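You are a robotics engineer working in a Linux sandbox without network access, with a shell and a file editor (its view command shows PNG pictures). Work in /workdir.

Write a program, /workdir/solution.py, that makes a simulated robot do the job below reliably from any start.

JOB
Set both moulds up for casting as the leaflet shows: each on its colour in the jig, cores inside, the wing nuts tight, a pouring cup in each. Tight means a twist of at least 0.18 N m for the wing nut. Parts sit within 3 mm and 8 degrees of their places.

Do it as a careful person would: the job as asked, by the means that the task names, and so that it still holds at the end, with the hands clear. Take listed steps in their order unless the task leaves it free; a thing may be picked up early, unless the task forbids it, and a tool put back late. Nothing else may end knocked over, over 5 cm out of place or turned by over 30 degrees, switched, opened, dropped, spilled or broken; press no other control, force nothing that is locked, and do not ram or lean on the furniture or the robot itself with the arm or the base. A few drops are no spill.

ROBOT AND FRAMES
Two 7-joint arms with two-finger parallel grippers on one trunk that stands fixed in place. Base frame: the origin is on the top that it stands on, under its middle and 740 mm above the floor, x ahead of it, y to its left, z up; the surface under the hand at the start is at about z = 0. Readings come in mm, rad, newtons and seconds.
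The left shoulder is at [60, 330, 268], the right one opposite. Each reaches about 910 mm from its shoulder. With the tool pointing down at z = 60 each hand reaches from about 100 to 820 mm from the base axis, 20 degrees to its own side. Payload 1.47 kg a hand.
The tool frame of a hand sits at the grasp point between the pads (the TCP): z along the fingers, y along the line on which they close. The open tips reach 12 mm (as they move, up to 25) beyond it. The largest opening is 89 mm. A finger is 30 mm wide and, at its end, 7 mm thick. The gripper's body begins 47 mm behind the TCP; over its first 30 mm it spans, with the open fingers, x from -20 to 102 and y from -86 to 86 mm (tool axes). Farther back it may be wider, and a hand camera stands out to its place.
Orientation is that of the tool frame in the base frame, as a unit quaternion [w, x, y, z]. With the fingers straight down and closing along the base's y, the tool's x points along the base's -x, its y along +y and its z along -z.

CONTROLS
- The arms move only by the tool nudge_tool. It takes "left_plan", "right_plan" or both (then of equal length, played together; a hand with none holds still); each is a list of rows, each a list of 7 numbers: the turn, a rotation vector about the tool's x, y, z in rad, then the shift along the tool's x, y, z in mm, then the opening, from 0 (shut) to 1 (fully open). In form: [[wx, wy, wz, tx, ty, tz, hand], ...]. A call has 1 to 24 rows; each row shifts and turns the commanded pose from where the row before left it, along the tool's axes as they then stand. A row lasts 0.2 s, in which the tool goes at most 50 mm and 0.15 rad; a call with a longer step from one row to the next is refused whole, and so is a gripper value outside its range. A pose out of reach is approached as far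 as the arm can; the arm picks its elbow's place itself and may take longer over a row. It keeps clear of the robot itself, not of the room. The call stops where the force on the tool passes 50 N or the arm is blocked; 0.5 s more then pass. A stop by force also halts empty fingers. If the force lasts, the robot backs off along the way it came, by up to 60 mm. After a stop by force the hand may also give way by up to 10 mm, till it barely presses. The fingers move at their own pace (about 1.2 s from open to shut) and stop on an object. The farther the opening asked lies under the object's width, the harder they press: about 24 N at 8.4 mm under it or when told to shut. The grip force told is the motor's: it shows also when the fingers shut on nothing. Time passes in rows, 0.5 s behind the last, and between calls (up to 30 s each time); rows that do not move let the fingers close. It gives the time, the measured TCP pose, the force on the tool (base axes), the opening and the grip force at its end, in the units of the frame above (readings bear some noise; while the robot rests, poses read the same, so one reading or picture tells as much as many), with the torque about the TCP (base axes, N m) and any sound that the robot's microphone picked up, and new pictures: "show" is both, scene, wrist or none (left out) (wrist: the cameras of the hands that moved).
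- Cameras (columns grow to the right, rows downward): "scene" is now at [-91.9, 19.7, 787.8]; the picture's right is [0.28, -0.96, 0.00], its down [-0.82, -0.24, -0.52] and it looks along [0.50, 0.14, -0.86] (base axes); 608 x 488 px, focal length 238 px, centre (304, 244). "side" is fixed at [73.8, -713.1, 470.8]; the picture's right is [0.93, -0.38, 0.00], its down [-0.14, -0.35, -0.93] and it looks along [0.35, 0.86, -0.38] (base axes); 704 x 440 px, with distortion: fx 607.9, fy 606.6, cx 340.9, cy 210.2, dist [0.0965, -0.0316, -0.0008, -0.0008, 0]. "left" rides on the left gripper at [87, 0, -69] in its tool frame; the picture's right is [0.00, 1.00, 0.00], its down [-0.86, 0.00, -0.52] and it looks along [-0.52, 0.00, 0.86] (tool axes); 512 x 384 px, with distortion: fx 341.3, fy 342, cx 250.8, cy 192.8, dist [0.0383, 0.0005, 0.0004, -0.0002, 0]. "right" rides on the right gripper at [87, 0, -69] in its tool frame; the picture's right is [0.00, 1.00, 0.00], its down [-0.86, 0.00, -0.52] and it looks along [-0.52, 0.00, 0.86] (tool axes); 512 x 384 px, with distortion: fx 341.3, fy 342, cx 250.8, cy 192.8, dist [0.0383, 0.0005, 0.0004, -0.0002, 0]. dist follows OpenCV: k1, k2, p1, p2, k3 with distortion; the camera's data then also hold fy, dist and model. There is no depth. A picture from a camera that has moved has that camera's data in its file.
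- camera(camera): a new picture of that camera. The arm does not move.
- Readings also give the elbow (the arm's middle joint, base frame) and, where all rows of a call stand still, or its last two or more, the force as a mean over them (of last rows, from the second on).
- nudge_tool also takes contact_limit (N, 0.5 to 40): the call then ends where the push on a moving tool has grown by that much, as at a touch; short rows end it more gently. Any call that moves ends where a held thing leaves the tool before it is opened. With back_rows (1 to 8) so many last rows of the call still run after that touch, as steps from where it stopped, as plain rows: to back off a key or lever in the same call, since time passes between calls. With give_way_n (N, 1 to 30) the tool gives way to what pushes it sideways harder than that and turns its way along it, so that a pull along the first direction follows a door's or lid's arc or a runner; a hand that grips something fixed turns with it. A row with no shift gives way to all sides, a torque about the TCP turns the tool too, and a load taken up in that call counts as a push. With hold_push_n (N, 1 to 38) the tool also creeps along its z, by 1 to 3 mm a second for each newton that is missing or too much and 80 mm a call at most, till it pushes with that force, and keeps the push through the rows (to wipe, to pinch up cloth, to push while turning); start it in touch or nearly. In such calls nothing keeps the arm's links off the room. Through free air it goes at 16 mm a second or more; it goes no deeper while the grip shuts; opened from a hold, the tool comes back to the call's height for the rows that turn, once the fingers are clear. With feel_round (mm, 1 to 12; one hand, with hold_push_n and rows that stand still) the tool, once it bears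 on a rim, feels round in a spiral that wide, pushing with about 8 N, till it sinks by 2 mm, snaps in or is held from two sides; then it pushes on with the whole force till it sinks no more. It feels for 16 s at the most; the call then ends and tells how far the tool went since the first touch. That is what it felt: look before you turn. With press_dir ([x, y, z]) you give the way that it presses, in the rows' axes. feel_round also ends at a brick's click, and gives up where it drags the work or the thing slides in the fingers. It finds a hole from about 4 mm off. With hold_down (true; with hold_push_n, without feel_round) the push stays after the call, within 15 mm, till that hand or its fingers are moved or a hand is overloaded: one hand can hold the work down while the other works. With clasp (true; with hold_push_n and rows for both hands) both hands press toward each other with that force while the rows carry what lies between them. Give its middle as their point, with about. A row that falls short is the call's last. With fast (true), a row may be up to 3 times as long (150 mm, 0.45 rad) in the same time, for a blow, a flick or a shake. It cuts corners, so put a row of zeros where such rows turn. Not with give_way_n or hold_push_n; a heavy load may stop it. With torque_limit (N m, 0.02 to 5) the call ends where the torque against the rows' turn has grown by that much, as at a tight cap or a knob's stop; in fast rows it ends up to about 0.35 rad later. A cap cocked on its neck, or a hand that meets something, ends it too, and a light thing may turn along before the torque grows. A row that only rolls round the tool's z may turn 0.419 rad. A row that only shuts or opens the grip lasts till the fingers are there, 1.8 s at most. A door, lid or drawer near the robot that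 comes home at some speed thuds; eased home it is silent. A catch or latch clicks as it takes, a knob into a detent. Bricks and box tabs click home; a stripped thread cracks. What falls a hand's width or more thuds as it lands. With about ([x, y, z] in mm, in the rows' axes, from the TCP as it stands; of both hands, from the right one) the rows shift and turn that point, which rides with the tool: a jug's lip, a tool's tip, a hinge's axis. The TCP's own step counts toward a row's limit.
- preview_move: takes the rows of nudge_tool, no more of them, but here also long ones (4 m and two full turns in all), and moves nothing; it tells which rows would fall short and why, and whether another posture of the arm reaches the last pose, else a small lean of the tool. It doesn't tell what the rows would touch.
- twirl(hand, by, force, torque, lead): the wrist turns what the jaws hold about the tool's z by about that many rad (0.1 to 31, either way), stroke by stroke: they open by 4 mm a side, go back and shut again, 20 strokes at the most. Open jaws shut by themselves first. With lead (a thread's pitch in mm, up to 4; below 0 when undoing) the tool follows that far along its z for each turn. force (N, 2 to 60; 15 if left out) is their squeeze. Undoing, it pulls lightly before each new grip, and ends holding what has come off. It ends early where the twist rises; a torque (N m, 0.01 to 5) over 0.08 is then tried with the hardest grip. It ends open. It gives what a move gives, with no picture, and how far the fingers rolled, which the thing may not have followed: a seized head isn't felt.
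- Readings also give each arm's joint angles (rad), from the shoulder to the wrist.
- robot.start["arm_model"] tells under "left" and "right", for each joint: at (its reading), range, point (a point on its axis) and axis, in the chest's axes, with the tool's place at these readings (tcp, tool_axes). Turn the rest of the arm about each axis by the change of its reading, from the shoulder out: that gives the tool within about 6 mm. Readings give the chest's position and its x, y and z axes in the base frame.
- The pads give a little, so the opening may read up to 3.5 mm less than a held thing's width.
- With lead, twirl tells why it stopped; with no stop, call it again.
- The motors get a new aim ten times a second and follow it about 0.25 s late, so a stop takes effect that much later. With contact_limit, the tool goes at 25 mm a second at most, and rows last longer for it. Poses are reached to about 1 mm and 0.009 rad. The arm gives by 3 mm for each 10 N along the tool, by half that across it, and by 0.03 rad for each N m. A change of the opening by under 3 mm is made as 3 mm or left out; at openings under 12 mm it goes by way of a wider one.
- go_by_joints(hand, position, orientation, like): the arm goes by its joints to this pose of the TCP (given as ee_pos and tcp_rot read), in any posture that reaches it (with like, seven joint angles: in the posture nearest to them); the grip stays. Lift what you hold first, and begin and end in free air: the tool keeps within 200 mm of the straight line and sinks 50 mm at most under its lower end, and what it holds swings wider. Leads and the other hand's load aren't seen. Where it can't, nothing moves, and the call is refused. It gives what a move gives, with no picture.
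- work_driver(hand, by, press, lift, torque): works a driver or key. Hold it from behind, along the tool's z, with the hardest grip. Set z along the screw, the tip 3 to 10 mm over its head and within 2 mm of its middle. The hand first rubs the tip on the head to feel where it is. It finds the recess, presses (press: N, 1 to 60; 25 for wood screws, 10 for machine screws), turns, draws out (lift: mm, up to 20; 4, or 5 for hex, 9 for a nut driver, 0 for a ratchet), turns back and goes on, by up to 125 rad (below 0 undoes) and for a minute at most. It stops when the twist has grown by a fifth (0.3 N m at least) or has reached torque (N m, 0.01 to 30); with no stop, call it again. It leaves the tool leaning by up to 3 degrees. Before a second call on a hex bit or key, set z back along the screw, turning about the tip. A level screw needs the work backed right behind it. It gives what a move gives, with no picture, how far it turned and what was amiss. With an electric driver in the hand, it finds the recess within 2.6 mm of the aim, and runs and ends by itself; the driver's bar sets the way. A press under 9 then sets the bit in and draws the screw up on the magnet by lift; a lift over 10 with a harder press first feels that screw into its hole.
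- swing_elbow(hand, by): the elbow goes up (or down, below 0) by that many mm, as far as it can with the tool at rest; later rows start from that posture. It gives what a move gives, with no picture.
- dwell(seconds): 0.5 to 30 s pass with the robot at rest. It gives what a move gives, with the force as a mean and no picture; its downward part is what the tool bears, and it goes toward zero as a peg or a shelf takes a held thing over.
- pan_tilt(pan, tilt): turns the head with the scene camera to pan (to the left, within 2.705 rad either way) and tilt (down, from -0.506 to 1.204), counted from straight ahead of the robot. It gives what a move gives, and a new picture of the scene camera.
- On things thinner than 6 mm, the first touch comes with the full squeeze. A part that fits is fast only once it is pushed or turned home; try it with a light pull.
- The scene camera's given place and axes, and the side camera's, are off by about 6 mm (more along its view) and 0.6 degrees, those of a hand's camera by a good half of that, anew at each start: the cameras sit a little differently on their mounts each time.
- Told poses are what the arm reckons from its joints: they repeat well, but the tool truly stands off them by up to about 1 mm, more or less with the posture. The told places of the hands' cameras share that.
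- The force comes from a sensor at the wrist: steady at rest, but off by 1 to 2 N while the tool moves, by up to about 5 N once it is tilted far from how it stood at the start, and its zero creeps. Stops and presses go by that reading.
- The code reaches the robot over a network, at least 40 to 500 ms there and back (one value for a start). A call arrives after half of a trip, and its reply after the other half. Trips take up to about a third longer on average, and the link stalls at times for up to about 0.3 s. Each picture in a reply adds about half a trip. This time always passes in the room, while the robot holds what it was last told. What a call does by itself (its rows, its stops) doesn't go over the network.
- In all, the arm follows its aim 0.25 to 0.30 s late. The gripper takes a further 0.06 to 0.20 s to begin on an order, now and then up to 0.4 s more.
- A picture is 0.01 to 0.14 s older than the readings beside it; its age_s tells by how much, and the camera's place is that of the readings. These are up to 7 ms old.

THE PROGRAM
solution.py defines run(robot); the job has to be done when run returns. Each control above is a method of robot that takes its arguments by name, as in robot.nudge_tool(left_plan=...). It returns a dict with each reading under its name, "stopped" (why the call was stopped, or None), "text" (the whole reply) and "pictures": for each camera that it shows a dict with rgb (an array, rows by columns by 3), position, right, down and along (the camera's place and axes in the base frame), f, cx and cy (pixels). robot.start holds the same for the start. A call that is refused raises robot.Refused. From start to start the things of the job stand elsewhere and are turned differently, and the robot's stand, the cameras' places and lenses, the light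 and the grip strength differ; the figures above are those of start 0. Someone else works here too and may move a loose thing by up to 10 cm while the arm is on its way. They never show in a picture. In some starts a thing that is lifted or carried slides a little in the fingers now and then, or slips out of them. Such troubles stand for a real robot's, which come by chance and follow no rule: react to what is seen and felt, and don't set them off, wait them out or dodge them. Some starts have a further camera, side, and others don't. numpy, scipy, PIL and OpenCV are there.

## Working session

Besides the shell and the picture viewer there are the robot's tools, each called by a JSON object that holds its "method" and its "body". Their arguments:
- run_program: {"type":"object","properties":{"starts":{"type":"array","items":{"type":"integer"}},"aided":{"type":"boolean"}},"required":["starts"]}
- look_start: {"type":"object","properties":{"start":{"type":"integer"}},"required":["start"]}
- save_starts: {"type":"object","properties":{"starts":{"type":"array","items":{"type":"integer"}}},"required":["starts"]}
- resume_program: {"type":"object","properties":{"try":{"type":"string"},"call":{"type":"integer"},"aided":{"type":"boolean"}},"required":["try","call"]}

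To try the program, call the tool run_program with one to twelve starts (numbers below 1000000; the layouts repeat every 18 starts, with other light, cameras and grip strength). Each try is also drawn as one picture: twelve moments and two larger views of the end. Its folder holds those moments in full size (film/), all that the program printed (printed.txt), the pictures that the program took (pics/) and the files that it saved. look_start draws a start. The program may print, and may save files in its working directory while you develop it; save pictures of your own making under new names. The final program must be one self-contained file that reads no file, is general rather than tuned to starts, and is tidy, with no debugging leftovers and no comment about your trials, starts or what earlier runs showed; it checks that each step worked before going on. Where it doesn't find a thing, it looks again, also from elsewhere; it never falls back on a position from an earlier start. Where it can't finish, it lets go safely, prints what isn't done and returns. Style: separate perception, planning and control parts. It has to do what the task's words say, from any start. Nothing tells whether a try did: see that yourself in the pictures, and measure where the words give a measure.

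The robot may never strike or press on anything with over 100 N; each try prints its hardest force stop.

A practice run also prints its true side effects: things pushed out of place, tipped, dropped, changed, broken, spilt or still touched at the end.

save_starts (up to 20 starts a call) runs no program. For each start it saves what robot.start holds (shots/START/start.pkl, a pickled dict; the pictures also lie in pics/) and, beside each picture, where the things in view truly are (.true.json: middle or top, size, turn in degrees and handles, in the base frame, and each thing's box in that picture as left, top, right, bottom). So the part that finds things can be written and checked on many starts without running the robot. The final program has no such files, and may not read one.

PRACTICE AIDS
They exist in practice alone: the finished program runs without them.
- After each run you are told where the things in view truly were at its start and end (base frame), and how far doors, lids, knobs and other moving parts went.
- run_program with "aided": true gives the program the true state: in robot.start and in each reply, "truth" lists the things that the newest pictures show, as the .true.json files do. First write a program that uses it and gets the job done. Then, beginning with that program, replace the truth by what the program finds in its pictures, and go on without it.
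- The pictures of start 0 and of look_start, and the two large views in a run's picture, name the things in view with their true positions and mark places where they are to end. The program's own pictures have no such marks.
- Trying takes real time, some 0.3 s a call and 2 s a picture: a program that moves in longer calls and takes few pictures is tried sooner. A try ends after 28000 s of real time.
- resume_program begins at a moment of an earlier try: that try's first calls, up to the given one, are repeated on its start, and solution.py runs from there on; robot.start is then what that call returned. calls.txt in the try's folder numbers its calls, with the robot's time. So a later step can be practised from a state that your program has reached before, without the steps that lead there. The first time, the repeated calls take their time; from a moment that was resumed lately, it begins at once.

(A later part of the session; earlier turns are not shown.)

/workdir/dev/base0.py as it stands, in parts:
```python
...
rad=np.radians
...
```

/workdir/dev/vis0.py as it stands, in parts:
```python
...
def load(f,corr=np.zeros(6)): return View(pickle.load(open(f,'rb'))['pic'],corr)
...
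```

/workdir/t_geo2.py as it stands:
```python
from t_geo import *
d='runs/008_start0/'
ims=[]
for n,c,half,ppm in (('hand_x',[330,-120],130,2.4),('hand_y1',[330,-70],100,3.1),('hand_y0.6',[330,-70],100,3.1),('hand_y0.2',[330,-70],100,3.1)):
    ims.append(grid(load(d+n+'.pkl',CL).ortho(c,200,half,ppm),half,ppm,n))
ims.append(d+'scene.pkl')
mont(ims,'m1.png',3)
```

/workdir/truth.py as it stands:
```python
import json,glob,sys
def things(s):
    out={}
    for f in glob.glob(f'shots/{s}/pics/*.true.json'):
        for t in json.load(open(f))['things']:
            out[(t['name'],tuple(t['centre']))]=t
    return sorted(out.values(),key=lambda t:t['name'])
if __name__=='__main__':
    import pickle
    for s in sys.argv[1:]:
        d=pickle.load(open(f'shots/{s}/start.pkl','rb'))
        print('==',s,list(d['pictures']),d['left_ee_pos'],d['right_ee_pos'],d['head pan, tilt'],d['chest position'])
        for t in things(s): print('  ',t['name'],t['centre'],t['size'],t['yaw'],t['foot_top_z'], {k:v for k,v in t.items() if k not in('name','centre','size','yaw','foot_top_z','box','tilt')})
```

View /workdir/m1.png

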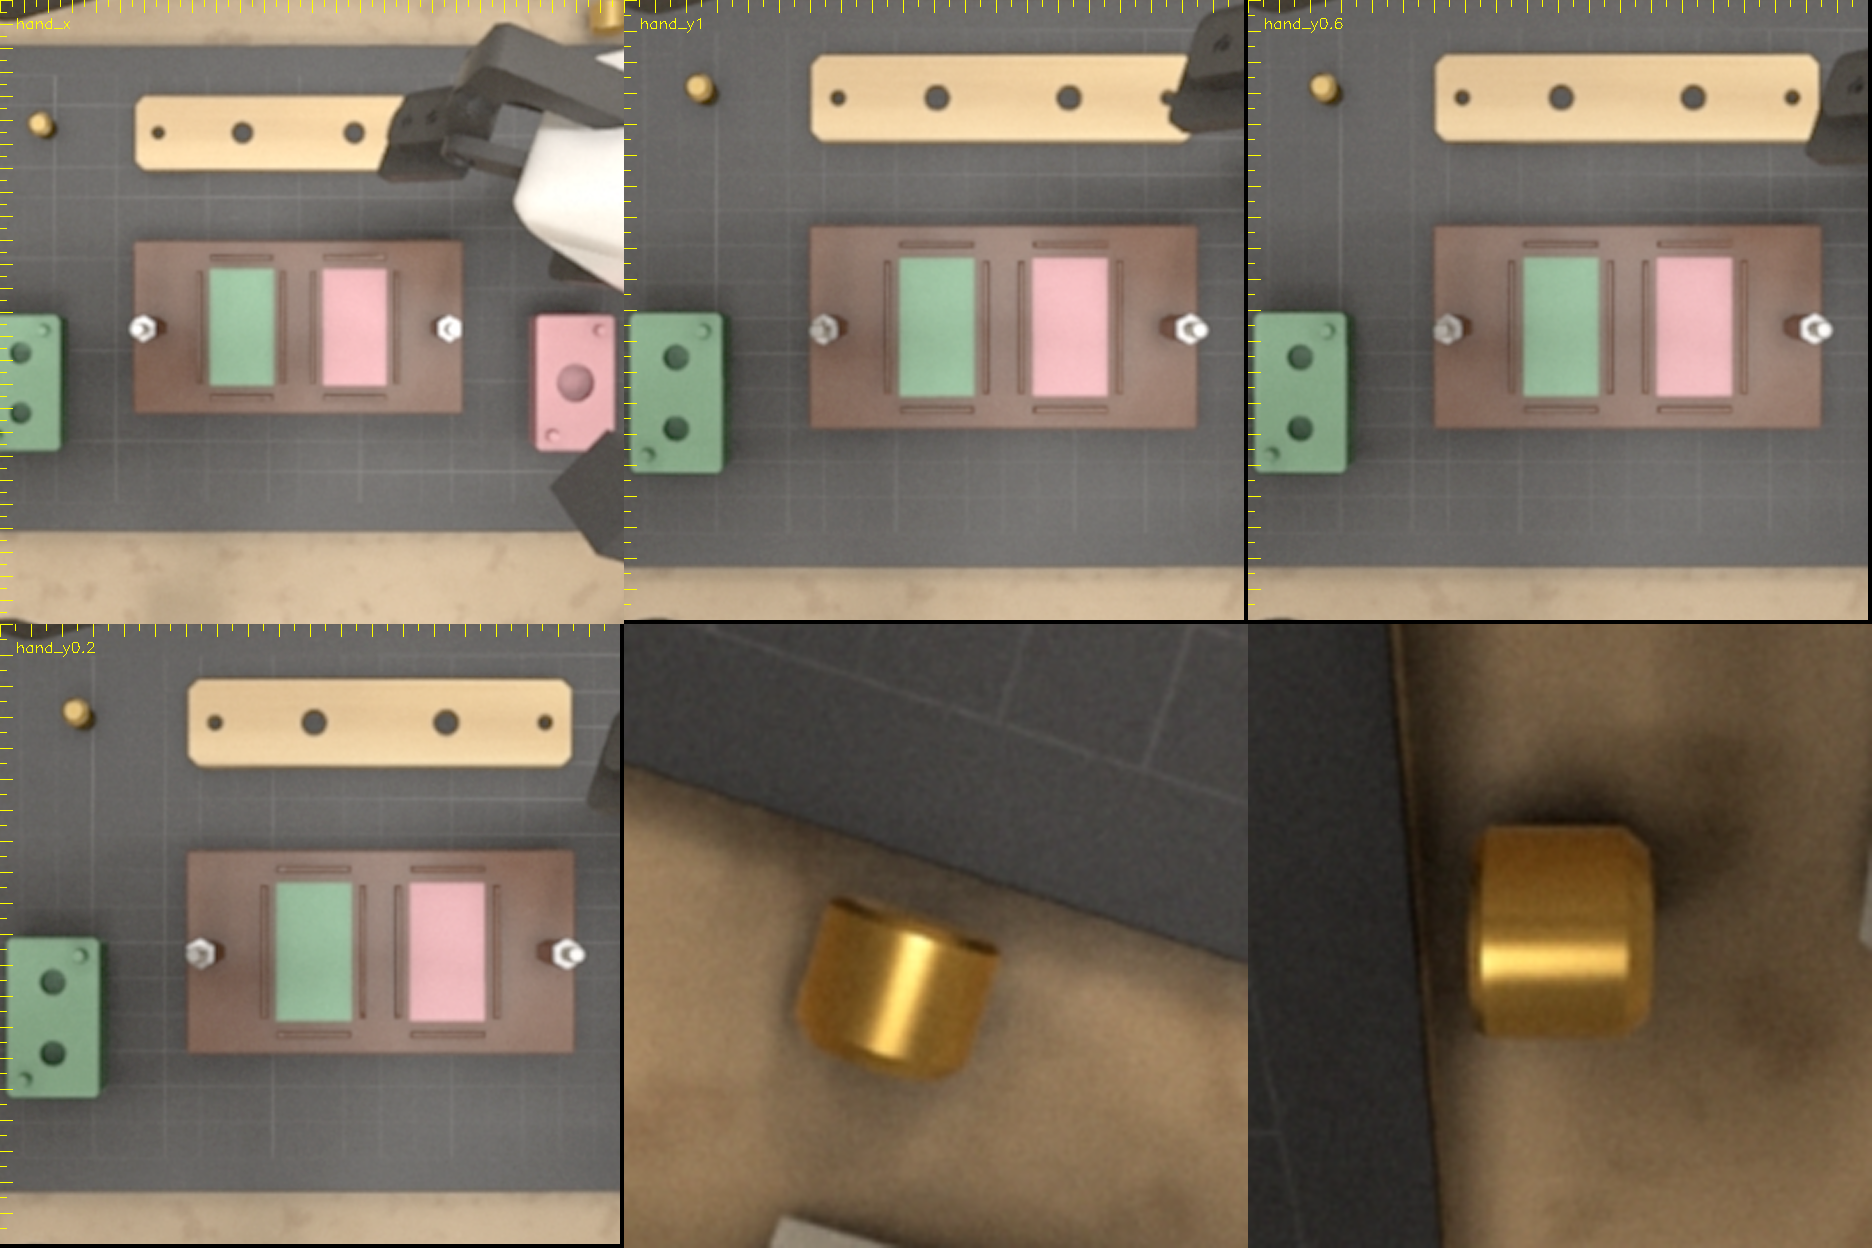

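```bash
cd /workdir; rm -f m1.png; sed -i "/scene.pkl/d; s/'m1.png',3/'m1.png',2/" t_geo2.py; python3 t_geo2.py; cat > t_off.py <<'E'
import re,pickle,numpy as np
np.set_printoptions(precision=2,suppress=True)
M=np.array([[0,1,0],[-0.8555,0,-0.5178],[-0.5178,0,0.8555]]).T
for run in ('004_start0','004_start16'):
  L=[l for l in open(f'runs/{run}/printed.txt') if re.match('(left|right) go',l)]
  for h,st in (('right',2),('left',18)):
    idx=[st+i for i in (0,1,2,3,4,6,7,8,9,10,11,12)]; D=[]
    for k,i in enumerate(idx):
        m=re.findall(r'\[([^\]]*)\]',L[i]); p=np.fromstring(m[0],sep=' ')+np.fromstring(m[1],sep=' ')
        pic=pickle.load(open(f'runs/{run}/{h}_c{k}.pkl','rb'))['pic']; R=np.array([pic['right'],pic['down'],pic['along']]).T@M.T
        D.append(pic['position']-R@[86.7,0,-69.4]-p)
    print(run,h); print(np.array(D).T)
E
python3 t_off.py
```

```text
004_start0 right
[[ 0.01  0.27 -0.48  0.17  0.33  0.03  0.19  0.25 -0.01 -0.1   0.15 -0.43]
 [ 0.19  0.04  0.23  0.59  0.32 -0.14 -0.55  0.12 -0.03 -0.08 -0.14  0.37]
 [-0.19  0.05 -0.63 -0.29  0.02 -0.18  1.07  0.43  0.12  0.33 -0.06  0.42]]
004_start0 left
[[-0.46 -0.52 -0.16 -0.64 -0.76 -0.7  -0.55 -0.71 -0.56 -0.68 -0.28 -0.71]
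 [-1.   -0.44 -0.48 -0.16 -0.01 -1.16 -0.49 -0.42 -0.5  -0.2  -0.21 -0.35]
 [-0.62 -0.25 -0.12 -0.39 -0.38 -0.43 -0.32 -0.3  -0.27 -0.28 -0.34 -0.3 ]]
004_start16 right
[[ 0.33  0.16  0.03  0.34  0.46  0.39 -0.36  0.08 -0.21  0.49  0.12 -0.45]
 [-0.1  -0.15  0.05  0.01 -0.15 -0.64  0.15 -0.35 -0.03 -0.4  -0.27  0.17]
 [ 0.24  0.07 -0.07  0.03  0.15  0.03  0.75 -0.08  0.55  0.07 -0.12  0.25]]
004_start16 left
[[ 0.24  0.19  0.17  0.09  0.2   0.41 -0.11 -0.22  0.08 -0.05  0.28  0.08]
 [ 0.68  0.51  0.72  1.07  0.96  0.87  0.87  0.94  1.13  0.71  0.71  0.79]
 [-0.2  -0.19 -0.5  -0.59 -0.43  0.27 -0.15 -0.52 -0.23 -0.49 -0.25 -0.24]]
```

View /workdir/m1.png

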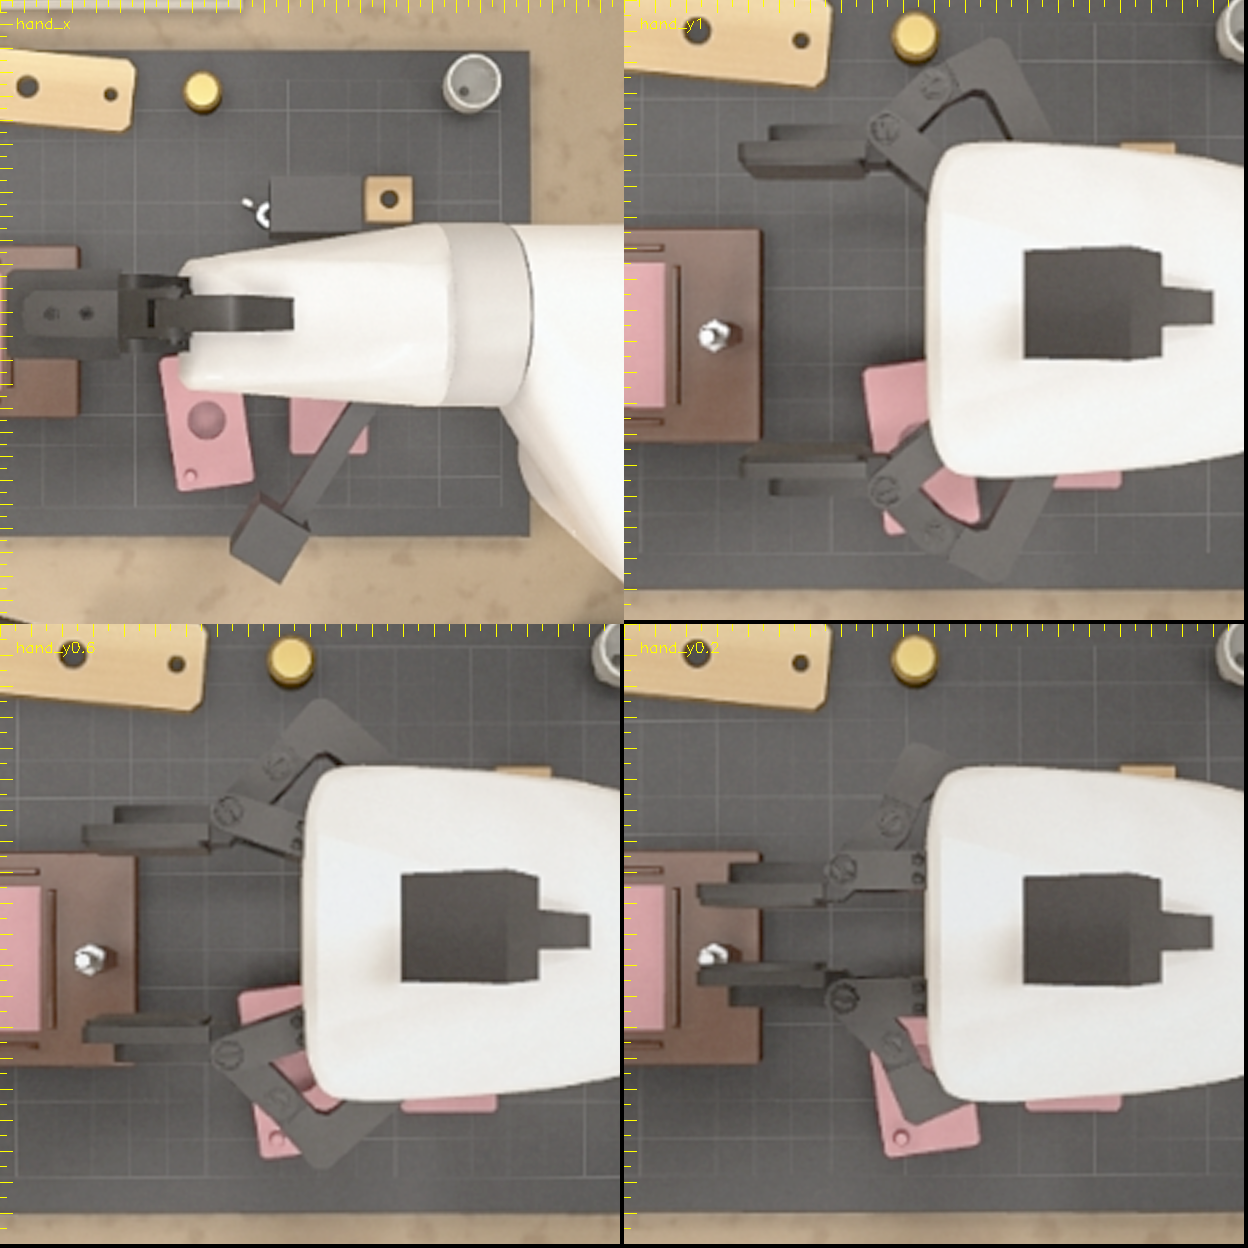

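```bash
mkdir -p /workdir/src && cd /workdir && cat > src/00_head.py <<'E'
"""Sets two moulds up for casting in the jig, in the order of the leaflet.

Lengths are in mm and angles in rad. A pose is a 4 x 4 matrix in the base frame.
The sections are: geometry, models, perception, planning, control and the job.
"""
import itertools
from dataclasses import dataclass, field, replace
from functools import cached_property, lru_cache

import cv2
import numpy as np
from scipy.ndimage import map_coordinates
from scipy.optimize import least_squares
from scipy.spatial import ConvexHull
from scipy.spatial.transform import Rotation

E
cat > src/10_geometry.py <<'E'

# ----------------------------------------------------------------------------
# Geometry
# ----------------------------------------------------------------------------

DEG = np.pi / 180
inverse = np.linalg.inv
norm = np.linalg.norm


def frame(position=(0, 0, 0), axes=np.eye(3)):
    pose = np.eye(4)
    pose[:3, :3], pose[:3, 3] = axes, position
    return pose


def shift(x=0.0, y=0.0, z=0.0):
    return frame((x, y, z))


def turn(x=0.0, y=0.0, z=0.0):
    """The pose that turns by this rotation vector."""
    return frame(axes=cv2.Rodrigues(np.array([x, y, z], float))[0])


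def turn_of(pose):
    return Rotation.from_matrix(pose[:3, :3]).as_rotvec()


def yaw_of(pose):
    return np.arctan2(pose[1, 0] - pose[0, 1], pose[0, 0] + pose[1, 1])


def lean_of(pose):
    """The angle between a pose's z and the vertical."""
    return np.arccos(np.clip(pose[2, 2], -1, 1))


def apply(pose, points):
    return np.asarray(points, float) @ pose[:3, :3].T + pose[:3, 3]


def at(pose, position):
    return frame(position, pose[:3, :3])


def raised(pose, height):
    return shift(z=height) @ pose


def blend(start, end, share):
    step = turn(*share * turn_of(inverse(start) @ end))
    return at(start @ step, start[:3, 3] + share * (end[:3, 3] - start[:3, 3]))


def apart(first, second):
    """The distance and the angle between two poses."""
    step = inverse(first) @ second
    return norm(step[:3, 3]), norm(turn_of(step))


def flat_distance(first, second):
    return norm(np.subtract(first[:2], second[:2]))


class Edges:
    """Points along edges, with each one's direction, length and the two faces that meet there."""

    def __init__(self, table):
        self.table = table
        self.points, self.tangents = table[:, 0:3], table[:, 3:6]
        self.face_a, self.face_b, self.lengths = table[:, 6:9], table[:, 9:12], table[:, 12]
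        self.sharp = table[:, 13] > 0

    @staticmethod
    def along(start, end, face_a, face_b, sharp, spacing):
        length = norm(end - start)
        count = max(1, round(length / spacing))
        points = start + np.outer((np.arange(count) + 0.5) / count, end - start)
        rest = np.r_[(end - start) / length, face_a, face_b, length / count, sharp]
        return np.c_[points, np.tile(rest, (count, 1))]

    def __getitem__(self, chosen):
        return Edges(self.table[chosen])

    def __len__(self):
        return len(self.table)


class Solid:
    """The convex hull of some corners."""

    def __init__(self, corners, spacing=2.5):
        self.hull = ConvexHull(np.asarray(corners, float))
        self.corners = self.hull.points[self.hull.vertices]
        self.planes = np.unique(self.hull.equations.round(5), axis=0)
        self.spacing = spacing

    @cached_property
    def edges(self):
        hull, tables = self.hull, []
        for face, neighbours in enumerate(hull.neighbors):
            for other in neighbours[neighbours > face]:
                face_a, face_b = hull.equations[[face, other], :3]
                if face_a @ face_b < np.cos(DEG):
                    ends = hull.points[np.intersect1d(hull.simplices[face], hull.simplices[other])]
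                    sharp = face_a @ face_b < np.cos(25 * DEG)
                    tables.append(Edges.along(*ends, face_a, face_b, sharp, self.spacing))
        return Edges(np.vstack(tables))

    def distance(self, points):
        """A lower bound of each point's distance from the solid; negative inside it."""
        return (points @ self.planes[:, :3].T + self.planes[:, 3]).max(axis=1)

    def hides(self, points, eye, margin=-0.3):
        """Which of the points the solid, grown by the margin, hides from the eye."""
        start = points @ self.planes[:, :3].T + self.planes[:, 3] - margin
        end = self.planes[:, :3] @ eye + self.planes[:, 3] - margin
        crossing = start / np.where(start == end, 1e-9, start - end)
        enters = np.where(start > 0, np.where(end < 0, crossing, 2), 0).max(axis=1)
        leaves = np.where((start <= 0) & (end > 0), crossing, 1).min(axis=1)
        return enters < leaves


def ring(radius, z, x=0.0, y=0.0, sides=28):
    angles = np.arange(sides) * 2 * np.pi / sides
    return np.c_[x + radius * np.cos(angles), y + radius * np.sin(angles), np.full(sides, z)]


def rectangle(length, width, z, x=0.0, y=0.0):
    signs = ((1, 1), (-1, 1), (-1, -1), (1, -1))
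    return np.array([(x + i * length / 2, y + j * width / 2, z) for i, j in signs])


def lathe(profile, x=0.0, y=0.0, sides=28, spacing=2.5):
    """A round solid from its (radius, height) pairs."""
    return Solid(np.vstack([ring(radius, z, x, y, sides) for radius, z in profile]), spacing)


def box(xs, ys, zs, spacing=2.5):
    return Solid(list(itertools.product(xs, ys, zs)), spacing)


def slab(length, width, height, bevel):
    """A block with bevelled corners that stands on z = 0."""
    sizes = ((length, width - 2 * bevel), (length - 2 * bevel, width))
    return Solid(np.vstack([rectangle(*size, z) for size in sizes for z in (0, height)]))


def marking(corners, facing=1):
    """The edge of a hole or of a coloured patch in a level face that looks up (1) or down (-1)."""
    face = np.array([0, 0, facing])
    sides = zip(corners, np.roll(corners, -1, axis=0))
    return np.vstack([Edges.along(start, end, face, face, True, 2.5) for start, end in sides])


class Shape:
    """A rigid body made of convex solids and of markings on their faces."""

    def __init__(self, solids, markings=()):
        self.solids, self.markings = solids, list(markings)
        self.corners = np.vstack([solid.corners for solid in solids])
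        self.centre = (self.corners.min(axis=0) + self.corners.max(axis=0)) / 2
        self.radius = norm(self.corners - self.centre, axis=1).max()

    @cached_property
    def edges(self):
        return Edges(np.vstack([solid.edges.table for solid in self.solids] + self.markings))

    @cached_property
    def skin(self):
        """Points on the surface, for clearance checks."""
        return np.vstack([self.corners, self.edges.points])

    def distance(self, points):
        return np.min([solid.distance(points) for solid in self.solids], axis=0)


@dataclass(eq=False)
class Thing:
    """A shape at a pose; the score tells how well the pictures bear it out."""
    shape: Shape
    pose: np.ndarray = field(default_factory=frame)
    score: float = 0.0

    @property
    def centre(self):
        return apply(self.pose, self.shape.centre)

    @property
    def corners(self):
        return apply(self.pose, self.shape.corners)

    def distance(self, points):
        return self.shape.distance(apply(inverse(self.pose), points))

E
cat > src/20_models.py <<'E'

# ----------------------------------------------------------------------------
# Models of the parts, the jig and the hand
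# ----------------------------------------------------------------------------

BOARD_THICKNESS = 9.0
PLATE_THICKNESS = 14.0
HALF_HEIGHT = 20.0
BAR_THICKNESS = 10.0
MOULD_OFFSET = 36.0
STUD_OFFSET = 90.0
STUD_HEIGHT = 57.0
CAVITY_DEPTH = 10.0
CAVITIES = {"pink": [(12.2, 0.0)], "green": [(7.2, 19.0), (7.2, -19.0)]}
PINS = ((32, -15), (-32, 15))


class Part(Shape):
    """A kind of loose part. Its frame sits under its middle, as it stands in the finished set-up."""

    def __init__(self, name, colour, solids, markings=(), is_round=False, rests=()):
        super().__init__(solids, markings)
        self.name, self.colour, self.is_round = name, colour, is_round
        self.rests = [frame(), *rests]


def mould_half(colour, lower):
    body = slab(84, 48, HALF_HEIGHT, 2)
    if lower:
        pins = [lathe([(4.2, HALF_HEIGHT), (3, HALF_HEIGHT + 5)], *xy, sides=16) for xy in PINS]
        holes = [marking(ring(radius, HALF_HEIGHT, x)) for radius, x in CAVITIES[colour]]
        return Part(f"lower {colour} mould half", colour, [body, *pins], holes)
    holes = [marking(ring(5.8, HALF_HEIGHT))]
    holes += [marking(ring(radius, 0, x), -1) for radius, x in CAVITIES[colour]]
    holes += [marking(ring(4.5, 0, *xy), -1) for xy in PINS]
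    return Part(f"upper {colour} mould half", colour, [body], holes)


def core(size, radius):
    body = lathe([(radius - 0.8, 0), (radius, 0.8), (radius, 16), (radius - 2.6, 19)])
    return Part(f"{size} brass core", "brass", [body], is_round=True, rests=[turn(y=90 * DEG), turn(y=180 * DEG)])


def clamp_bar():
    holes = [marking(ring(radius, z, side * x), facing)
             for radius, x in ((4.5, STUD_OFFSET), (7, MOULD_OFFSET))
             for side in (1, -1) for z, facing in ((BAR_THICKNESS, 1), (0, -1))]
    return Part("clamp bar", "wood", [slab(208, 46, BAR_THICKNESS, 4)], holes)


def wing_nut():
    wing = ((7, 2), (19, 12), (18.7, 21), (13.3, 21), (7, 11))
    wings = [Solid([(side * x, y, z) for x, z in wing for y in (-1.8, 1.8)], 1.8) for side in (1, -1)]
    bore = [marking(ring(4.1, 11.5)), marking(ring(4.1, 0), -1)]
    return Part("wing nut", "grey", [lathe([(8.8, 0), (7.6, 11.5)]), *wings], bore, rests=[turn(x=98 * DEG)])


def pouring_cup():
    stem, bowl = lathe([(4, 0), (5.2, 1.5), (5.2, 18)]), lathe([(5.2, 18), (16, 29), (16, 41)])
    return Part("pouring cup", "grey", [stem, bowl], [marking(ring(14.3, 41))], is_round=True,
                rests=[turn(y=69.5 * DEG), turn(y=90 * DEG), turn(y=180 * DEG)])


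LOWER = {colour: mould_half(colour, True) for colour in CAVITIES}
UPPER = {colour: mould_half(colour, False) for colour in CAVITIES}
CORE = {"pink": core("large", 11.9), "green": core("small", 6.9)}
BAR, NUT, CUP = clamp_bar(), wing_nut(), pouring_cup()
CUP_STAND = Part("cup stand", "wood", [box((-15, 15), (-15, 15), (0, 12))], [marking(ring(6, 12))])

# The jig's frame sits on the middle of its plate; its y points from the pink patch to the green one.
SIDE_OF = {"green": 1, "pink": -1}
PATCHES = [marking(rectangle(74, 40, 0, y=side * MOULD_OFFSET)) for side in (1, -1)]
POSTS = [solid for y in (STUD_OFFSET, -STUD_OFFSET)
         for solid in (lathe([(7.5, 0), (7.5, 39)], y=y, sides=6),
                       lathe([(4, 39), (4, STUD_HEIGHT - 1), (3.1, STUD_HEIGHT)], y=y, sides=16))]
JIG = Shape([box((-55, 55), (-105, 105), (-PLATE_THICKNESS, 0)), *POSTS], PATCHES)

FULL_GAP = 88.8
TOOL_DOWN = turn(y=np.pi)
CAMERA_MOUNT = frame((86.7, 0, -69.4), turn(y=-31.2 * DEG)[:3, :3] @ turn(z=90 * DEG)[:3, :3])


def tip_depth(gap):
    """How far the finger tips reach beyond the TCP; they swing on 55 mm links."""
    return np.sqrt(55 ** 2 - (gap / 2 - 8.9) ** 2) - 30.0


@lru_cache(maxsize=None)
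def finger_shape(gap):
    """Both fingers with their links, in the tool's frame."""
    pieces = (
        [(11, 0, 0), (15, 0, 4), (15, 0, 38), (11, 7, 0), (15, 7, 4), (15, 7, 38)],
        [(8, 0, 9), (8, 13.5, 9), (8, 0, 42), (8, 13.5, 42)],
        [(14, 4, 40), (14, 14, 40), (14, 31, 57), (14, 31, 68), (14, 4, 68)],
        [(7, 31, 57), (7, 49, 77), (7, 20, 95), (7, 20, 65)],
    )
    tip = tip_depth(gap)
    return Shape([Solid([(front * x, side * (gap / 2 + out), tip - back)
                         for x, out, back in piece for front in (1, -1)], 4)
                  for piece in pieces for side in (1, -1)])


HAND_BODY = Shape([
    Solid(np.vstack([rectangle(48, 100, -47), rectangle(66, 100, -110), ring(38, -150, sides=12)]), 12),
    lathe([(45, -150), (50, -280)], sides=12, spacing=20),
    Solid([(x, y, z) for x, z in ((95, -50), (111, -72), (90, -84), (75, -62)) for y in (-14, 14)], 8),
    Solid([(x, y, z) for x, z in ((88, -80), (76, -70), (36, -112), (36, -100)) for y in (-6, 6)], 12),
    box((-58, -30), (-20, 20), (-122, -82), 10),
])

E
python3 - <<'E'
import glob
src=''.join(open(f).read() for f in sorted(glob.glob('/workdir/src/[012]*.py')))
exec(src)
print(CAMERA_MOUNT.round(4)); print([ (p.name,len(p.edges)) for p in (LOWER['green'],CORE['pink'],BAR,NUT,CUP)], len(finger_shape(40).skin), len(HAND_BODY.skin), tip_depth(88.8),tip_depth(48))
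E
```

```text
[[  0.      -0.8554  -0.518   86.7   ]
 [  1.       0.       0.       0.    ]
 [  0.      -0.518    0.8554 -69.4   ]
 [  0.       0.       0.       1.    ]]
[('lower green mould half', 456), ('large brass core', 364), ('clamp bar', 652), ('wing nut', 388), ('pouring cup', 728)] 658 450 12.008927622589937 22.886576746845698
```

```bash
cd /workdir && cat > src/30_vision.py <<'E'

# ----------------------------------------------------------------------------
# Perception: cameras and the fitting of shapes to the edges in their pictures
# ----------------------------------------------------------------------------

UNSUPPORTED_EDGE_COST = 0.25


class Camera:
    """What has been learnt about one camera: how it sits on its mount, and its colour cast."""

    def __init__(self):
        self.mount_error = frame()
        self.grey = None


class View:
    """One picture. A hand's view knows the tool's pose and the fingers that stand in its way."""

    def __init__(self, picture, camera, gap=None):
        self.rgb, self.camera = picture["rgb"], camera
        left, _, right = np.linalg.svd(np.array([picture[axis] for axis in ("right", "down", "along")]).T)
        self.told = frame(picture["position"], left @ right)
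        self.focal = np.array([picture["f"], picture.get("fy", picture["f"])])
        self.middle = np.array([picture["cx"], picture["cy"]])
        self.distortion = np.array(picture.get("dist", np.zeros(5)), float)
        self.size = np.array(self.rgb.shape[1::-1])
        self.tool = self.told @ inverse(CAMERA_MOUNT)
        self.fingers = [] if gap is None else [Thing(finger_shape(round(gap)), self.tool)]

    @property
    def pose(self):
        return self.told @ self.camera.mount_error

    @property
    def eye(self):
        return self.pose[:3, 3]

    def project(self, points):
        pose = self.pose
        local = (np.asarray(points, float) - pose[:3, 3]) @ pose[:3, :3]
        depth = np.maximum(local[..., 2], 1.0)
        x, y = np.clip(local[..., 0] / depth, -3, 3), np.clip(local[..., 1] / depth, -3, 3)
        k1, k2, p1, p2, k3 = self.distortion
        square = np.minimum(x * x + y * y, 1.5)
        gain = 1 + square * (k1 + square * (k2 + square * k3))
        bent = (x * gain + 2 * p1 * x * y + p2 * (square + 2 * x * x),
                y * gain + 2 * p2 * x * y + p1 * (square + 2 * y * y))
        return np.stack(bent, axis=-1) * self.focal + self.middle

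    def rays(self, pixels):
        plain = (np.asarray(pixels, float).reshape(-1, 1, 2) - self.middle) / self.focal
        straight = cv2.undistortPoints(plain, np.eye(3), self.distortion).reshape(-1, 2)
        return np.c_[straight, np.ones(len(straight))] @ self.pose[:3, :3].T

    def on_level(self, pixels, z):
        """Where the rays through these pixels meet the level plane at height z."""
        rays = self.rays(pixels)
        return self.eye + rays * (z - self.eye[2]) / np.minimum(rays[:, 2:], -1e-3)

    def scale(self, point):
        """Pixels per mm at a point."""
        return self.focal[0] / max(1.0, (point - self.eye) @ self.pose[:3, 2])

    def inside(self, pixels, border=3):
        return ((pixels >= border) & (pixels < self.size - 1 - border)).all(axis=-1)

    def silhouette(self, things, grow=0):
        mask = np.zeros(self.rgb.shape[:2], np.uint8)
        for thing in things:
            for solid in thing.shape.solids:
                pixels = self.project(apply(thing.pose, solid.corners)).round().astype(np.int32)
                cv2.fillConvexPoly(mask, cv2.convexHull(pixels), 1)
        return cv2.dilate(mask, disc(grow)) > 0

    def shows(self, thing):
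        """The share of a thing's corners that lie in the picture and clear of the fingers."""
        pixels = self.project(thing.corners)
        columns, rows = pixels[self.inside(pixels)].astype(int).T
        return np.count_nonzero(~self.finger_mask[rows, columns]) / len(pixels)

    @cached_property
    def finger_mask(self):
        return self.silhouette(self.fingers, grow=4)

    @cached_property
    def smooth(self):
        return cv2.GaussianBlur(self.rgb.astype(np.float32), (0, 0), 0.7)

    @cached_property
    def light(self):
        """The picture in linear light, where blur does not move an edge."""
        return cv2.GaussianBlur((self.rgb.astype(np.float32) / 255) ** 2.2, (0, 0), 0.7)

    @cached_property
    def edge_field(self):
        """Per pixel, the strength of the edge there (0 to 1) as a vector at twice its normal's angle."""
        dx, dy = (cv2.Scharr(self.smooth, -1, *order, scale=1 / 32) for order in ((1, 0), (0, 1)))
        doubled = np.dstack([(dx * dx - dy * dy).sum(axis=2), (2 * dx * dy).sum(axis=2)])
        energy = norm(doubled, axis=2) + 1e-6
        slope = np.sqrt(energy)
        strength = (slope / (cv2.dilate(slope, disc(2)) + 3)) ** 2
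        return doubled * (strength / energy)[..., None]

    @cached_property
    def wide_edge_field(self):
        return cv2.GaussianBlur(self.edge_field, (0, 0), 1.2)


def disc(radius):
    return cv2.getStructuringElement(cv2.MORPH_ELLIPSE, (2 * radius + 1, 2 * radius + 1))


def sample(image, pixels):
    """The image's channels at pixel positions that need not be whole."""
    where = [pixels[..., 1], pixels[..., 0]]
    return np.stack([map_coordinates(image[..., channel], where, order=1, mode="nearest")
                     for channel in range(image.shape[2])], axis=-1)


class Outline:
    """The edges of a thing that a view shows, as points of the shape with their pixels and normals."""

    def __init__(self, view, thing, blockers=(), edges=None):
        eye = apply(inverse(thing.pose), view.eye)
        edges = thing.shape.edges if edges is None else edges
        sight = eye - edges.points
        front_a, front_b = (np.einsum("ij,ij->i", face, sight) > 0 for face in (edges.face_a, edges.face_b))
        edges = edges[np.where(edges.sharp, front_a | front_b, front_a ^ front_b)]
        if len(thing.shape.solids) > 1:
            edges = edges[~np.any([solid.hides(edges.points, eye) for solid in thing.shape.solids], axis=0)]
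        for other in blockers:
            points = apply(inverse(other.pose) @ thing.pose, edges.points)
            other_eye = apply(inverse(other.pose), view.eye)
            edges = edges[~np.any([solid.hides(points, other_eye, 0.4) for solid in other.shape.solids], axis=0)]
        pixels = view.project(apply(thing.pose, edges.points))
        along = view.project(apply(thing.pose, edges.points + 0.1 * edges.tangents)) - pixels
        stretch = norm(along, axis=1) + 1e-9
        kept = view.inside(pixels)
        self.view, self.points, self.pixels = view, edges.points[kept], pixels[kept]
        self.normals = (along[:, ::-1] * (1, -1) / stretch[:, None])[kept]
        self.lengths = (edges.lengths * stretch * 10)[kept]

    @property
    def doubled(self):
        x, y = self.normals.T
        return np.c_[x * x - y * y, 2 * x * y] * self.lengths[:, None]

    def support(self):
        """How many pixels of the outline the picture bears out, and how many there are."""
        return float((sample(self.view.edge_field, self.pixels) * self.doubled).sum()), self.lengths.sum()

    def best_shift(self, reach):
        """The shift in pixels that lays the outline best on the picture's edges, and how well."""
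        wide = self.view.wide_edge_field
        low = np.maximum(self.pixels.min(axis=0).round().astype(int) - reach, -reach)
        high = self.pixels.max(axis=0).round().astype(int) + reach + 1
        cut = wide[max(low[1], 0):high[1], max(low[0], 0):high[0]]
        before, after = np.maximum(-low, 0), np.maximum(high - self.view.size, 0)
        cut = np.pad(cut, ((before[1], after[1]), (before[0], after[0]), (0, 0)))
        windows = np.lib.stride_tricks.sliding_window_view(cut, (2 * reach + 1, 2 * reach + 1), axis=(0, 1))
        columns, rows = (self.pixels.round().astype(int) - reach - low).T
        scores = np.tensordot(self.doubled.astype(np.float32), windows[rows, columns], 2)
        row, column = np.unravel_index(scores.argmax(), scores.shape)
        return np.array([column, row]) - reach, scores.max() - 0.5 * UNSUPPORTED_EDGE_COST * self.lengths.sum()

    def nearby_edges(self, reach):
        """For each point, the pixel of the picture's edge within reach along its normal, and a weight."""
        steps = np.arange(-reach - 1.5, reach + 1.6, 0.5)
        line = self.pixels[:, None] + steps[:, None] * self.normals[:, None]
        seen, light = (sample(image, line) for image in (self.view.smooth, self.view.light))
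        slope, light_slope = (norm(profile[:, 2:] - profile[:, :-2], axis=2) for profile in (seen, light))
        steps, each = steps[1:-1], np.arange(len(line))
        is_peak = (slope[:, 1:-1] >= slope[:, :-2]) & (slope[:, 1:-1] >= slope[:, 2:])
        appeal = is_peak * np.sqrt(slope[:, 1:-1]) * np.exp(-0.5 * (steps[1:-1] / reach) ** 2)
        peak = np.clip(appeal.argmax(axis=1) + 1, 2, len(steps) - 3)
        strength = slope[each, peak] * (appeal.max(axis=1) > 0)
        peak = peak - 1 + np.array([light_slope[each, peak + step] for step in (-1, 0, 1)]).argmax(axis=0)
        before, here, after = (light_slope[each, peak + step] for step in (-1, 0, 1))
        fraction = np.clip(0.5 * (before - after) / np.minimum(before - 2 * here + after, -1e-9), -1, 1)
        found = self.pixels + (steps[peak] + 0.5 * fraction)[:, None] * self.normals
        return found, self.lengths / 3 * strength ** 2 / (strength ** 2 + 12 ** 2)


def judge(views, thing, blockers=()):
    """Scores a thing: the edge length that the views bear out, less a cost for all of its length."""
    support, length = np.sum([Outline(view, thing, [*view.fingers, *blockers]).support() for view in views], axis=0)
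    return replace(thing, score=support - UNSUPPORTED_EDGE_COST * length), support / max(length, 1.0)


def refine(views, thing, slack, blockers=(), axes=np.eye(3), reaches=(3, 2, 1.5, 1.5)):
    """Fits a thing's pose to the views' edges. slack: how far it may be off, along and about the axes."""
    stiffness = np.diag(1 / np.square(slack))
    moved = np.zeros(6)
    for reach in reaches:
        slopes, misses, weights = [], [], []
        for view in views:
            outline = Outline(view, thing, [*view.fingers, *blockers])
            if len(outline.points):
                found, weight = outline.nearby_edges(reach)
                points = apply(thing.pose, outline.points)
                pull = np.stack([((view.project(points + 0.1 * axis) - outline.pixels) * outline.normals).sum(axis=1)
                                 for axis in np.eye(3)], axis=1) * 10
                slopes.append(np.c_[pull @ axes, np.cross(points - thing.centre, pull) @ axes])
                misses.append(((found - outline.pixels) * outline.normals).sum(axis=1))
                weights.append(weight)
        if not slopes:
            break
        slope, miss, weight = np.vstack(slopes), np.concatenate(misses), np.concatenate(weights)
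        step = np.zeros(6)
        for spread in reach * np.array([1, 0.5, 0.3, 0.25]):
            trust = weight / (1 + ((miss - slope @ step) / spread) ** 2) / 0.4 ** 2
            step = np.linalg.solve(slope.T @ (slope * trust[:, None]) + stiffness,
                                   slope.T @ (trust * miss) - stiffness @ moved)
        moved += step
        motion = shift(*thing.centre + axes @ step[:3]) @ turn(*axes @ step[3:]) @ shift(*-thing.centre)
        thing = replace(thing, pose=motion @ thing.pose)
    return judge(views, thing, blockers)[0]


def slide(view, thing, reach, blockers=()):
    """Slides a thing on its level by up to reach pixels to where it suits the view best."""
    outline = Outline(view, thing, blockers)
    if len(outline.points) < 8:
        return replace(thing, score=-np.inf)
    offset, score = outline.best_shift(int(reach))
    centre = view.on_level(view.project(thing.centre) + offset, thing.centre[2])[0]
    return Thing(thing.shape, shift(*centre - thing.centre) @ thing.pose, score)


def calibrate(views, jig):
    """Finds a hand camera's mount error and the jig's pose together, from several views of the patches."""
    camera, patches, start = views[0].camera, Edges(np.vstack(PATCHES)), jig.pose
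    slack = np.array([30, 30, 2, 0.2, 8, 8, 8, 0.02, 0.02, 0.02])
    known = np.r_[np.zeros(4), camera.mount_error[:3, 3], turn_of(camera.mount_error)]

    def take(values):
        camera.mount_error = shift(*values[4:7]) @ turn(*values[7:])
        return Thing(JIG, shift(*values[:3]) @ start @ turn(z=values[3]))

    def misses(values):
        pose = take(values).pose
        rows = [((outline.view.project(apply(pose, outline.points)) - found) * outline.normals).sum(axis=1)
                * np.sqrt(np.minimum(weight, 1)) for outline, found, weight in seen]
        return np.concatenate([*rows, 0.3 * values / slack])

    for reach in (20, 12, 5, 2, 2):
        outlines = [Outline(view, take(known), view.fingers, patches) for view in views]
        seen = [(outline, *outline.nearby_edges(reach)) for outline in outlines if len(outline.points)]
        fit = least_squares(misses, known, loss="cauchy", f_scale=reach / 4, x_scale=slack)
        known = fit.x
    return take(known), float(np.median(np.abs(fit.fun)))

E
cat > src/50_control.py <<'E'

# ----------------------------------------------------------------------------
# Control
# ----------------------------------------------------------------------------

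MAX_ROWS = 24
ROW_SHIFT, ROW_TURN = 40.0, 0.14


class Hand:
    """One arm with its gripper and camera. It keeps track of the commanded pose, its aim."""

    def __init__(self, robot, side):
        self.robot, self.side, self.camera = robot, side, Camera()
        self.outward = 1 if side == "left" else -1
        self.base = np.array(robot.start["arm_model"][side]["point"][0][:2])
        self.reading_offset = np.zeros(3)
        self.read(robot.start)
        self.aim, self.opening = self.pose, self.gap

    def read(self, reply):
        w, x, y, z = reply[self.side + "_tcp_rot"]
        position = reply[self.side + "_ee_pos"] + self.reading_offset
        self.pose = frame(position, Rotation.from_quat([x, y, z, w]).as_matrix())
        self.gap = reply[self.side + "_finger_gap"]
        self.force = np.array(reply[self.side + "_ft_force"])
        self.torque = np.array(reply[self.side + "_wrist_torque"])
        self.joints = np.array(reply[self.side + "_joint angles"])
        self.stopped = reply["stopped"]
        return reply

    def rows(self, poses):
        steps = [inverse(start) @ end for start, end in zip([self.aim, *poses], poses)]
        opening = float(np.clip(self.opening / FULL_GAP, 0, 1))
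        return [[*map(float, turn_of(step)), *map(float, step[:3, 3]), opening] for step in steps]

    def send(self, poses, **options):
        reply = self.read(self.robot.nudge_tool(**{self.side + "_plan": self.rows(poses)}, **options))
        distance, angle = apart(poses[-1], self.pose)
        self.arrived = not self.stopped and distance < 5 and angle < 3 * DEG
        self.aim = poses[-1] if self.arrived else self.pose
        return reply

    def follow(self, poses, **options):
        """Goes through poses that are a row apart; tells whether it got to the last one."""
        for first in range(0, len(poses), MAX_ROWS):
            self.send(poses[first:first + MAX_ROWS], **options)
            if not self.arrived:
                return False
        return True

    def move(self, goal, step=ROW_SHIFT, **options):
        return self.follow(subdivide([self.aim, goal], step), **options)

    def settle(self, **options):
        """Lets the arm come to rest, and corrects the notion of its aim by where it stands."""
        reply = self.send([self.aim], **options)
        self.aim = blend(self.aim, self.pose, 0.5)
        return reply

    def look(self):
        view = View(self.settle(show="wrist")["pictures"][self.side], self.camera, self.gap)
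        offset = 0.7 * (view.tool[:3, 3] - self.pose[:3, 3])
        self.reading_offset = self.reading_offset + offset
        self.pose, self.aim = shift(*offset) @ self.pose, shift(*offset) @ self.aim
        return view

    def set_gap(self, gap):
        self.opening = gap
        self.send([self.aim])

    def can_follow(self, poses):
        chosen = np.unique(np.linspace(0, len(poses) - 1, MAX_ROWS).round().astype(int))
        reply = self.robot.preview_move(**{self.side + "_plan": self.rows([poses[index] for index in chosen])})
        return "fall short" not in reply["text"]

    def heading(self):
        """The tool's turn about the vertical, as joint 7 has it; see heading_of."""
        seen = heading_of(self.base, self.aim)
        by_joint = np.pi + self.outward * self.joints[6]
        return seen + 2 * np.pi * round((by_joint - seen) / (2 * np.pi))

    def go_upright(self, goal):
        """Goes to a pose in free air by the joints, ending with the elbow straight up."""
        azimuth = azimuth_of(self.base, goal)
        like = [-self.outward * azimuth, -0.5, 0, 2.3, 0, 1.2, self.outward * (heading_of(self.base, goal) - np.pi)]
        x, y, z, w = map(float, Rotation.from_matrix(goal[:3, :3]).as_quat())
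        try:
            self.read(self.robot.go_by_joints(hand=self.side, orientation=[w, x, y, z], like=list(map(float, like)),
                                              position=list(map(float, goal[:3, 3] - self.reading_offset))))
        except self.robot.Refused:
            return False
        arrived = apart(goal, self.pose)[0] < 5
        self.aim = goal if arrived else self.pose
        return arrived

E
cat > src/40_planning.py <<'E'

# ----------------------------------------------------------------------------
# Planning
# ----------------------------------------------------------------------------

def azimuth_of(base, pose):
    return np.arctan2(pose[1, 3] - base[1], pose[0, 3] - base[0])


def heading_of(base, tool):
    """The tool's turn about the vertical, from 0 to 2 pi. At both ends, where the wrist runs
    out of travel, its camera is on the side of the arm's base."""
    return (yaw_of(tool @ TOOL_DOWN) - azimuth_of(base, tool)) % (2 * np.pi)


def tool_pose(base, position, heading, pitch=0.0):
    """The tool pointing down at a heading; a positive pitch raises its camera's side."""
    yaw = heading + azimuth_of(base, frame(position))
    return frame(position) @ turn(z=yaw) @ turn(y=pitch) @ TOOL_DOWN


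def aimed_at(base, target, distance, heading, pitch=0.0):
    """The tool pose whose camera looks at a point from a distance."""
    return tool_pose(base, target, heading, pitch) @ CAMERA_MOUNT @ shift(z=-distance) @ inverse(CAMERA_MOUNT)


def subdivide(poses, step):
    """The poses after the first, with more put in between so that each is a row from the last."""
    dense = []
    for start, end in zip(poses, poses[1:]):
        distance, angle = apart(start, end)
        count = max(1, int(np.ceil(max(distance / step, angle / ROW_TURN))))
        dense += [blend(start, end, (index + 1) / count) for index in range(count)]
    return dense


def sweep(base, start, heading, goal):
    """Poses from start to goal that keep off the arm's base and turn within the wrist's travel."""
    ends = (start, goal)
    headings = (heading, heading_of(base, goal))
    leans = [turn(z=-yaw_of(pose @ TOOL_DOWN)) @ at(pose @ TOOL_DOWN, 0) for pose in ends]
    least_radius = min(250, *(flat_distance(pose[:3, 3], base) for pose in ends))
    count = 1 + int(max(apart(start, goal)[0] / 35, abs(headings[1] - headings[0]) / 0.25))
    poses = []
    for share in np.linspace(0, 1, count + 1):
        position = start[:3, 3] + share * (goal[:3, 3] - start[:3, 3])
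        position[:2] = base + (position[:2] - base) * max(1, least_radius / flat_distance(position, base))
        yaw = headings[0] + share * (headings[1] - headings[0]) + azimuth_of(base, frame(position))
        poses.append(frame(position) @ turn(z=yaw) @ blend(*leans, share) @ TOOL_DOWN)
    return poses

E
cat > src/35_scene.py <<'E'

def blobs(mask, least_area):
    count, labels, stats, centres = cv2.connectedComponentsWithStats(mask.astype(np.uint8))
    return [(labels == index, centres[index]) for index in range(1, count)
            if stats[index, cv2.CC_STAT_AREA] >= least_area]


def redness(colours):
    return np.log((colours[..., 0] + 8) / (colours[..., 1] + 8))


def find_jig(view):
    """Looks for the jig round each green blob; its other patch has to be pink."""
    height = BOARD_THICKNESS + PLATE_THICKNESS
    green = (redness(view.smooth) < -0.08) & (view.smooth[..., 1] > 1.08 * view.smooth[..., 2] + 5)
    found = []
    for blob, pixel in blobs(green, 30):
        centre = view.on_level(pixel, height)[0]
        scale = view.scale(centre)
        if 0.3 < blob.sum() / scale ** 2 / (74 * 40) < 1.6:
            poses = [frame(centre) @ turn(z=yaw * DEG) @ shift(y=-MOULD_OFFSET) for yaw in range(0, 360, 5)]
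            found += [slide(view, Thing(JIG, pose), 2 + 6 * scale) for pose in poses]
    for jig in sorted(found, key=lambda thing: -thing.score)[:12]:
        jig = refine([view], jig, (10, 10, 0.1, 1e-4, 1e-4, 0.1))
        spots = [(0, MOULD_OFFSET, 0), (0, -MOULD_OFFSET, 0), (0, 0, 0), (35, 80, 0), (-35, -80, 0)]
        colours = sample(view.smooth, view.project(apply(jig.pose, spots)))
        red, bright = redness(colours), colours.sum(axis=1)
        if (red[1:] > red[0] + 0.25).all() and bright[1] > 1.2 * bright[2:].max() and judge([view], jig)[1] > 0.3:
            return jig
    return None

E
cat > lib.py <<'E'
import glob,os
def source(pat='[0-9]*'):
    return ''.join(open(f).read() for f in sorted(glob.glob(f'/workdir/src/{pat}.py')))
open('/workdir/_all.py','w').write(source())
from _all import *
import _all as S
np.set_printoptions(precision=2,suppress=True,linewidth=160)
E
cat > t_jig.py <<'E'
from lib import *
import pickle,time
from truth import things
for s in range(18):
    d=pickle.load(open(f'shots/{s}/start.pkl','rb')); t=time.time()
    j=find_jig(View(d['pictures']['scene'],Camera()))
    T=[t for t in things(s) if t['name']=='casting jig'][0]
    print(s,None if j is None else (j.pose[:2,3]-T['centre'][:2],round(yaw_of(j.pose)/DEG,1),round(judge([View(d['pictures']['scene'],Camera())],j)[1],2)),round(time.time()-t,1))
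for run in ('004_start0','004_start16'):
  for h in ('right','left'):
    for ks in (range(12),(1,3,4,10,11),(1,2,4)):
        c=Camera(); V=[View(pickle.load(open(f'runs/{run}/{h}_c{k}.pkl','rb'))['pic'],c,88.8) for k in ks]; t=time.time()
        j=find_jig(V[0]); j,e=calibrate(V,j)
        print(run,h,j.pose[:3,3],round(yaw_of(j.pose)/DEG,2),c.mount_error[:3,3],turn_of(c.mount_error)/DEG,round(e,3),round(time.time()-t,1))
E
python3 t_jig.py
```

```text
0 (array([-0.32,  3.17]), np.float64(0.6), np.float64(0.42)) 0.3
1 (array([-16.47,  10.19]), np.float64(0.1), np.float64(0.38)) 0.3
2 (array([-4.43,  2.82]), np.float64(0.5), np.float64(0.39)) 0.3
3 (array([-1.92, -6.05]), np.float64(0.3), np.float64(0.4)) 0.3
4 (array([-3.95, -2.75]), np.float64(-0.1), np.float64(0.44)) 0.3
5 (array([-2.25, -2.64]), np.float64(0.5), np.float64(0.39)) 0.3
6 (array([-13.14,   0.53]), np.float64(0.3), np.float64(0.41)) 0.2
7 (array([-3.68,  2.71]), np.float64(0.3), np.float64(0.41)) 0.2
8 (array([-1.63,  3.62]), np.float64(0.4), np.float64(0.46)) 0.2
9 (array([ 8.29, -2.18]), np.float64(0.2), np.float64(0.37)) 0.2
10 (array([-0.47, -2.57]), np.float64(-0.4), np.float64(0.44)) 0.2
11 (array([-1.79, -1.21]), np.float64(0.6), np.float64(0.43)) 0.2
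12 (array([0.97, 4.04]), np.float64(0.1), np.float64(0.4)) 0.2
13 (array([-0.3 ,  6.05]), np.float64(-0.2), np.float64(0.41)) 0.3
14 (array([9.64, 4.68]), np.float64(0.1), np.float64(0.4)) 0.2
15 (array([-3.11, -6.38]), np.float64(-0.6), np.float64(0.41)) 0.2
16 (array([ 2.87, -1.92]), np.float64(-0.1), np.float64(0.45)) 0.2
17 (array([-5.01,  3.81]), np.float64(0.1), np.float64(0.42)) 0.2
004_start0 right [320.31 120.24  23.92] 0.04 [2.62 2.33 3.18] [-0.02  0.07  0.09] 0.179 0.6
004_start0 right [320.34 120.2   23.99] -0.5 [3.57 2.9  2.86] [ 0.13 -0.26  0.53] 0.125 0.4
004_start0 right [320.36 120.25   3.68] 11.28 [-13.25  -6.93  20.79] [ 0.08  5.79 -9.56] 0.062 0.4
004_start0 left [320.29 119.86  23.01] 0.05 [ 2.36 -0.06  1.07] [-0.3   0.13 -0.27] 0.143 0.6
004_start0 left [320.17 119.82  22.98] -0.15 [3.43 0.52 0.99] [-0.13 -0.16 -0.16] 0.111 0.5
004_start0 left [320.15 119.82  22.37] 1.1 [ 1.2  -0.15  1.51] [-0.23  0.6  -1.16] 0.127 0.5
004_start16 right [320.67 119.78  23.74] -0.06 [3.63 1.29 0.92] [-0.05  0.25 -0.24] 0.128 0.6
004_start16 right [320.69 119.78  23.76] -0.11 [3.88 1.43 0.81] [-0.02  0.18 -0.22] 0.105 0.4
004_start16 right [320.69 119.79  21.59] 3.14 [-0.95 -0.16  2.62] [-0.14  1.87 -3.  ] 0.085 0.3Traceback (most recent call last):
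  File "/workdir/t_jig.py", line 13, in <module>
    j=find_jig(V[0]); j,e=calibrate(V,j)
                          ~~~~~~~~~^^^^^
  File "/workdir/_all.py", line 555, in calibrate
    camera, patches, start = views[0].camera, Edges(np.vstack(PATCHES)), jig.pose
                                                                         ^^^^^^^^
AttributeError: 'NoneType' object has no attribute 'pose'
```

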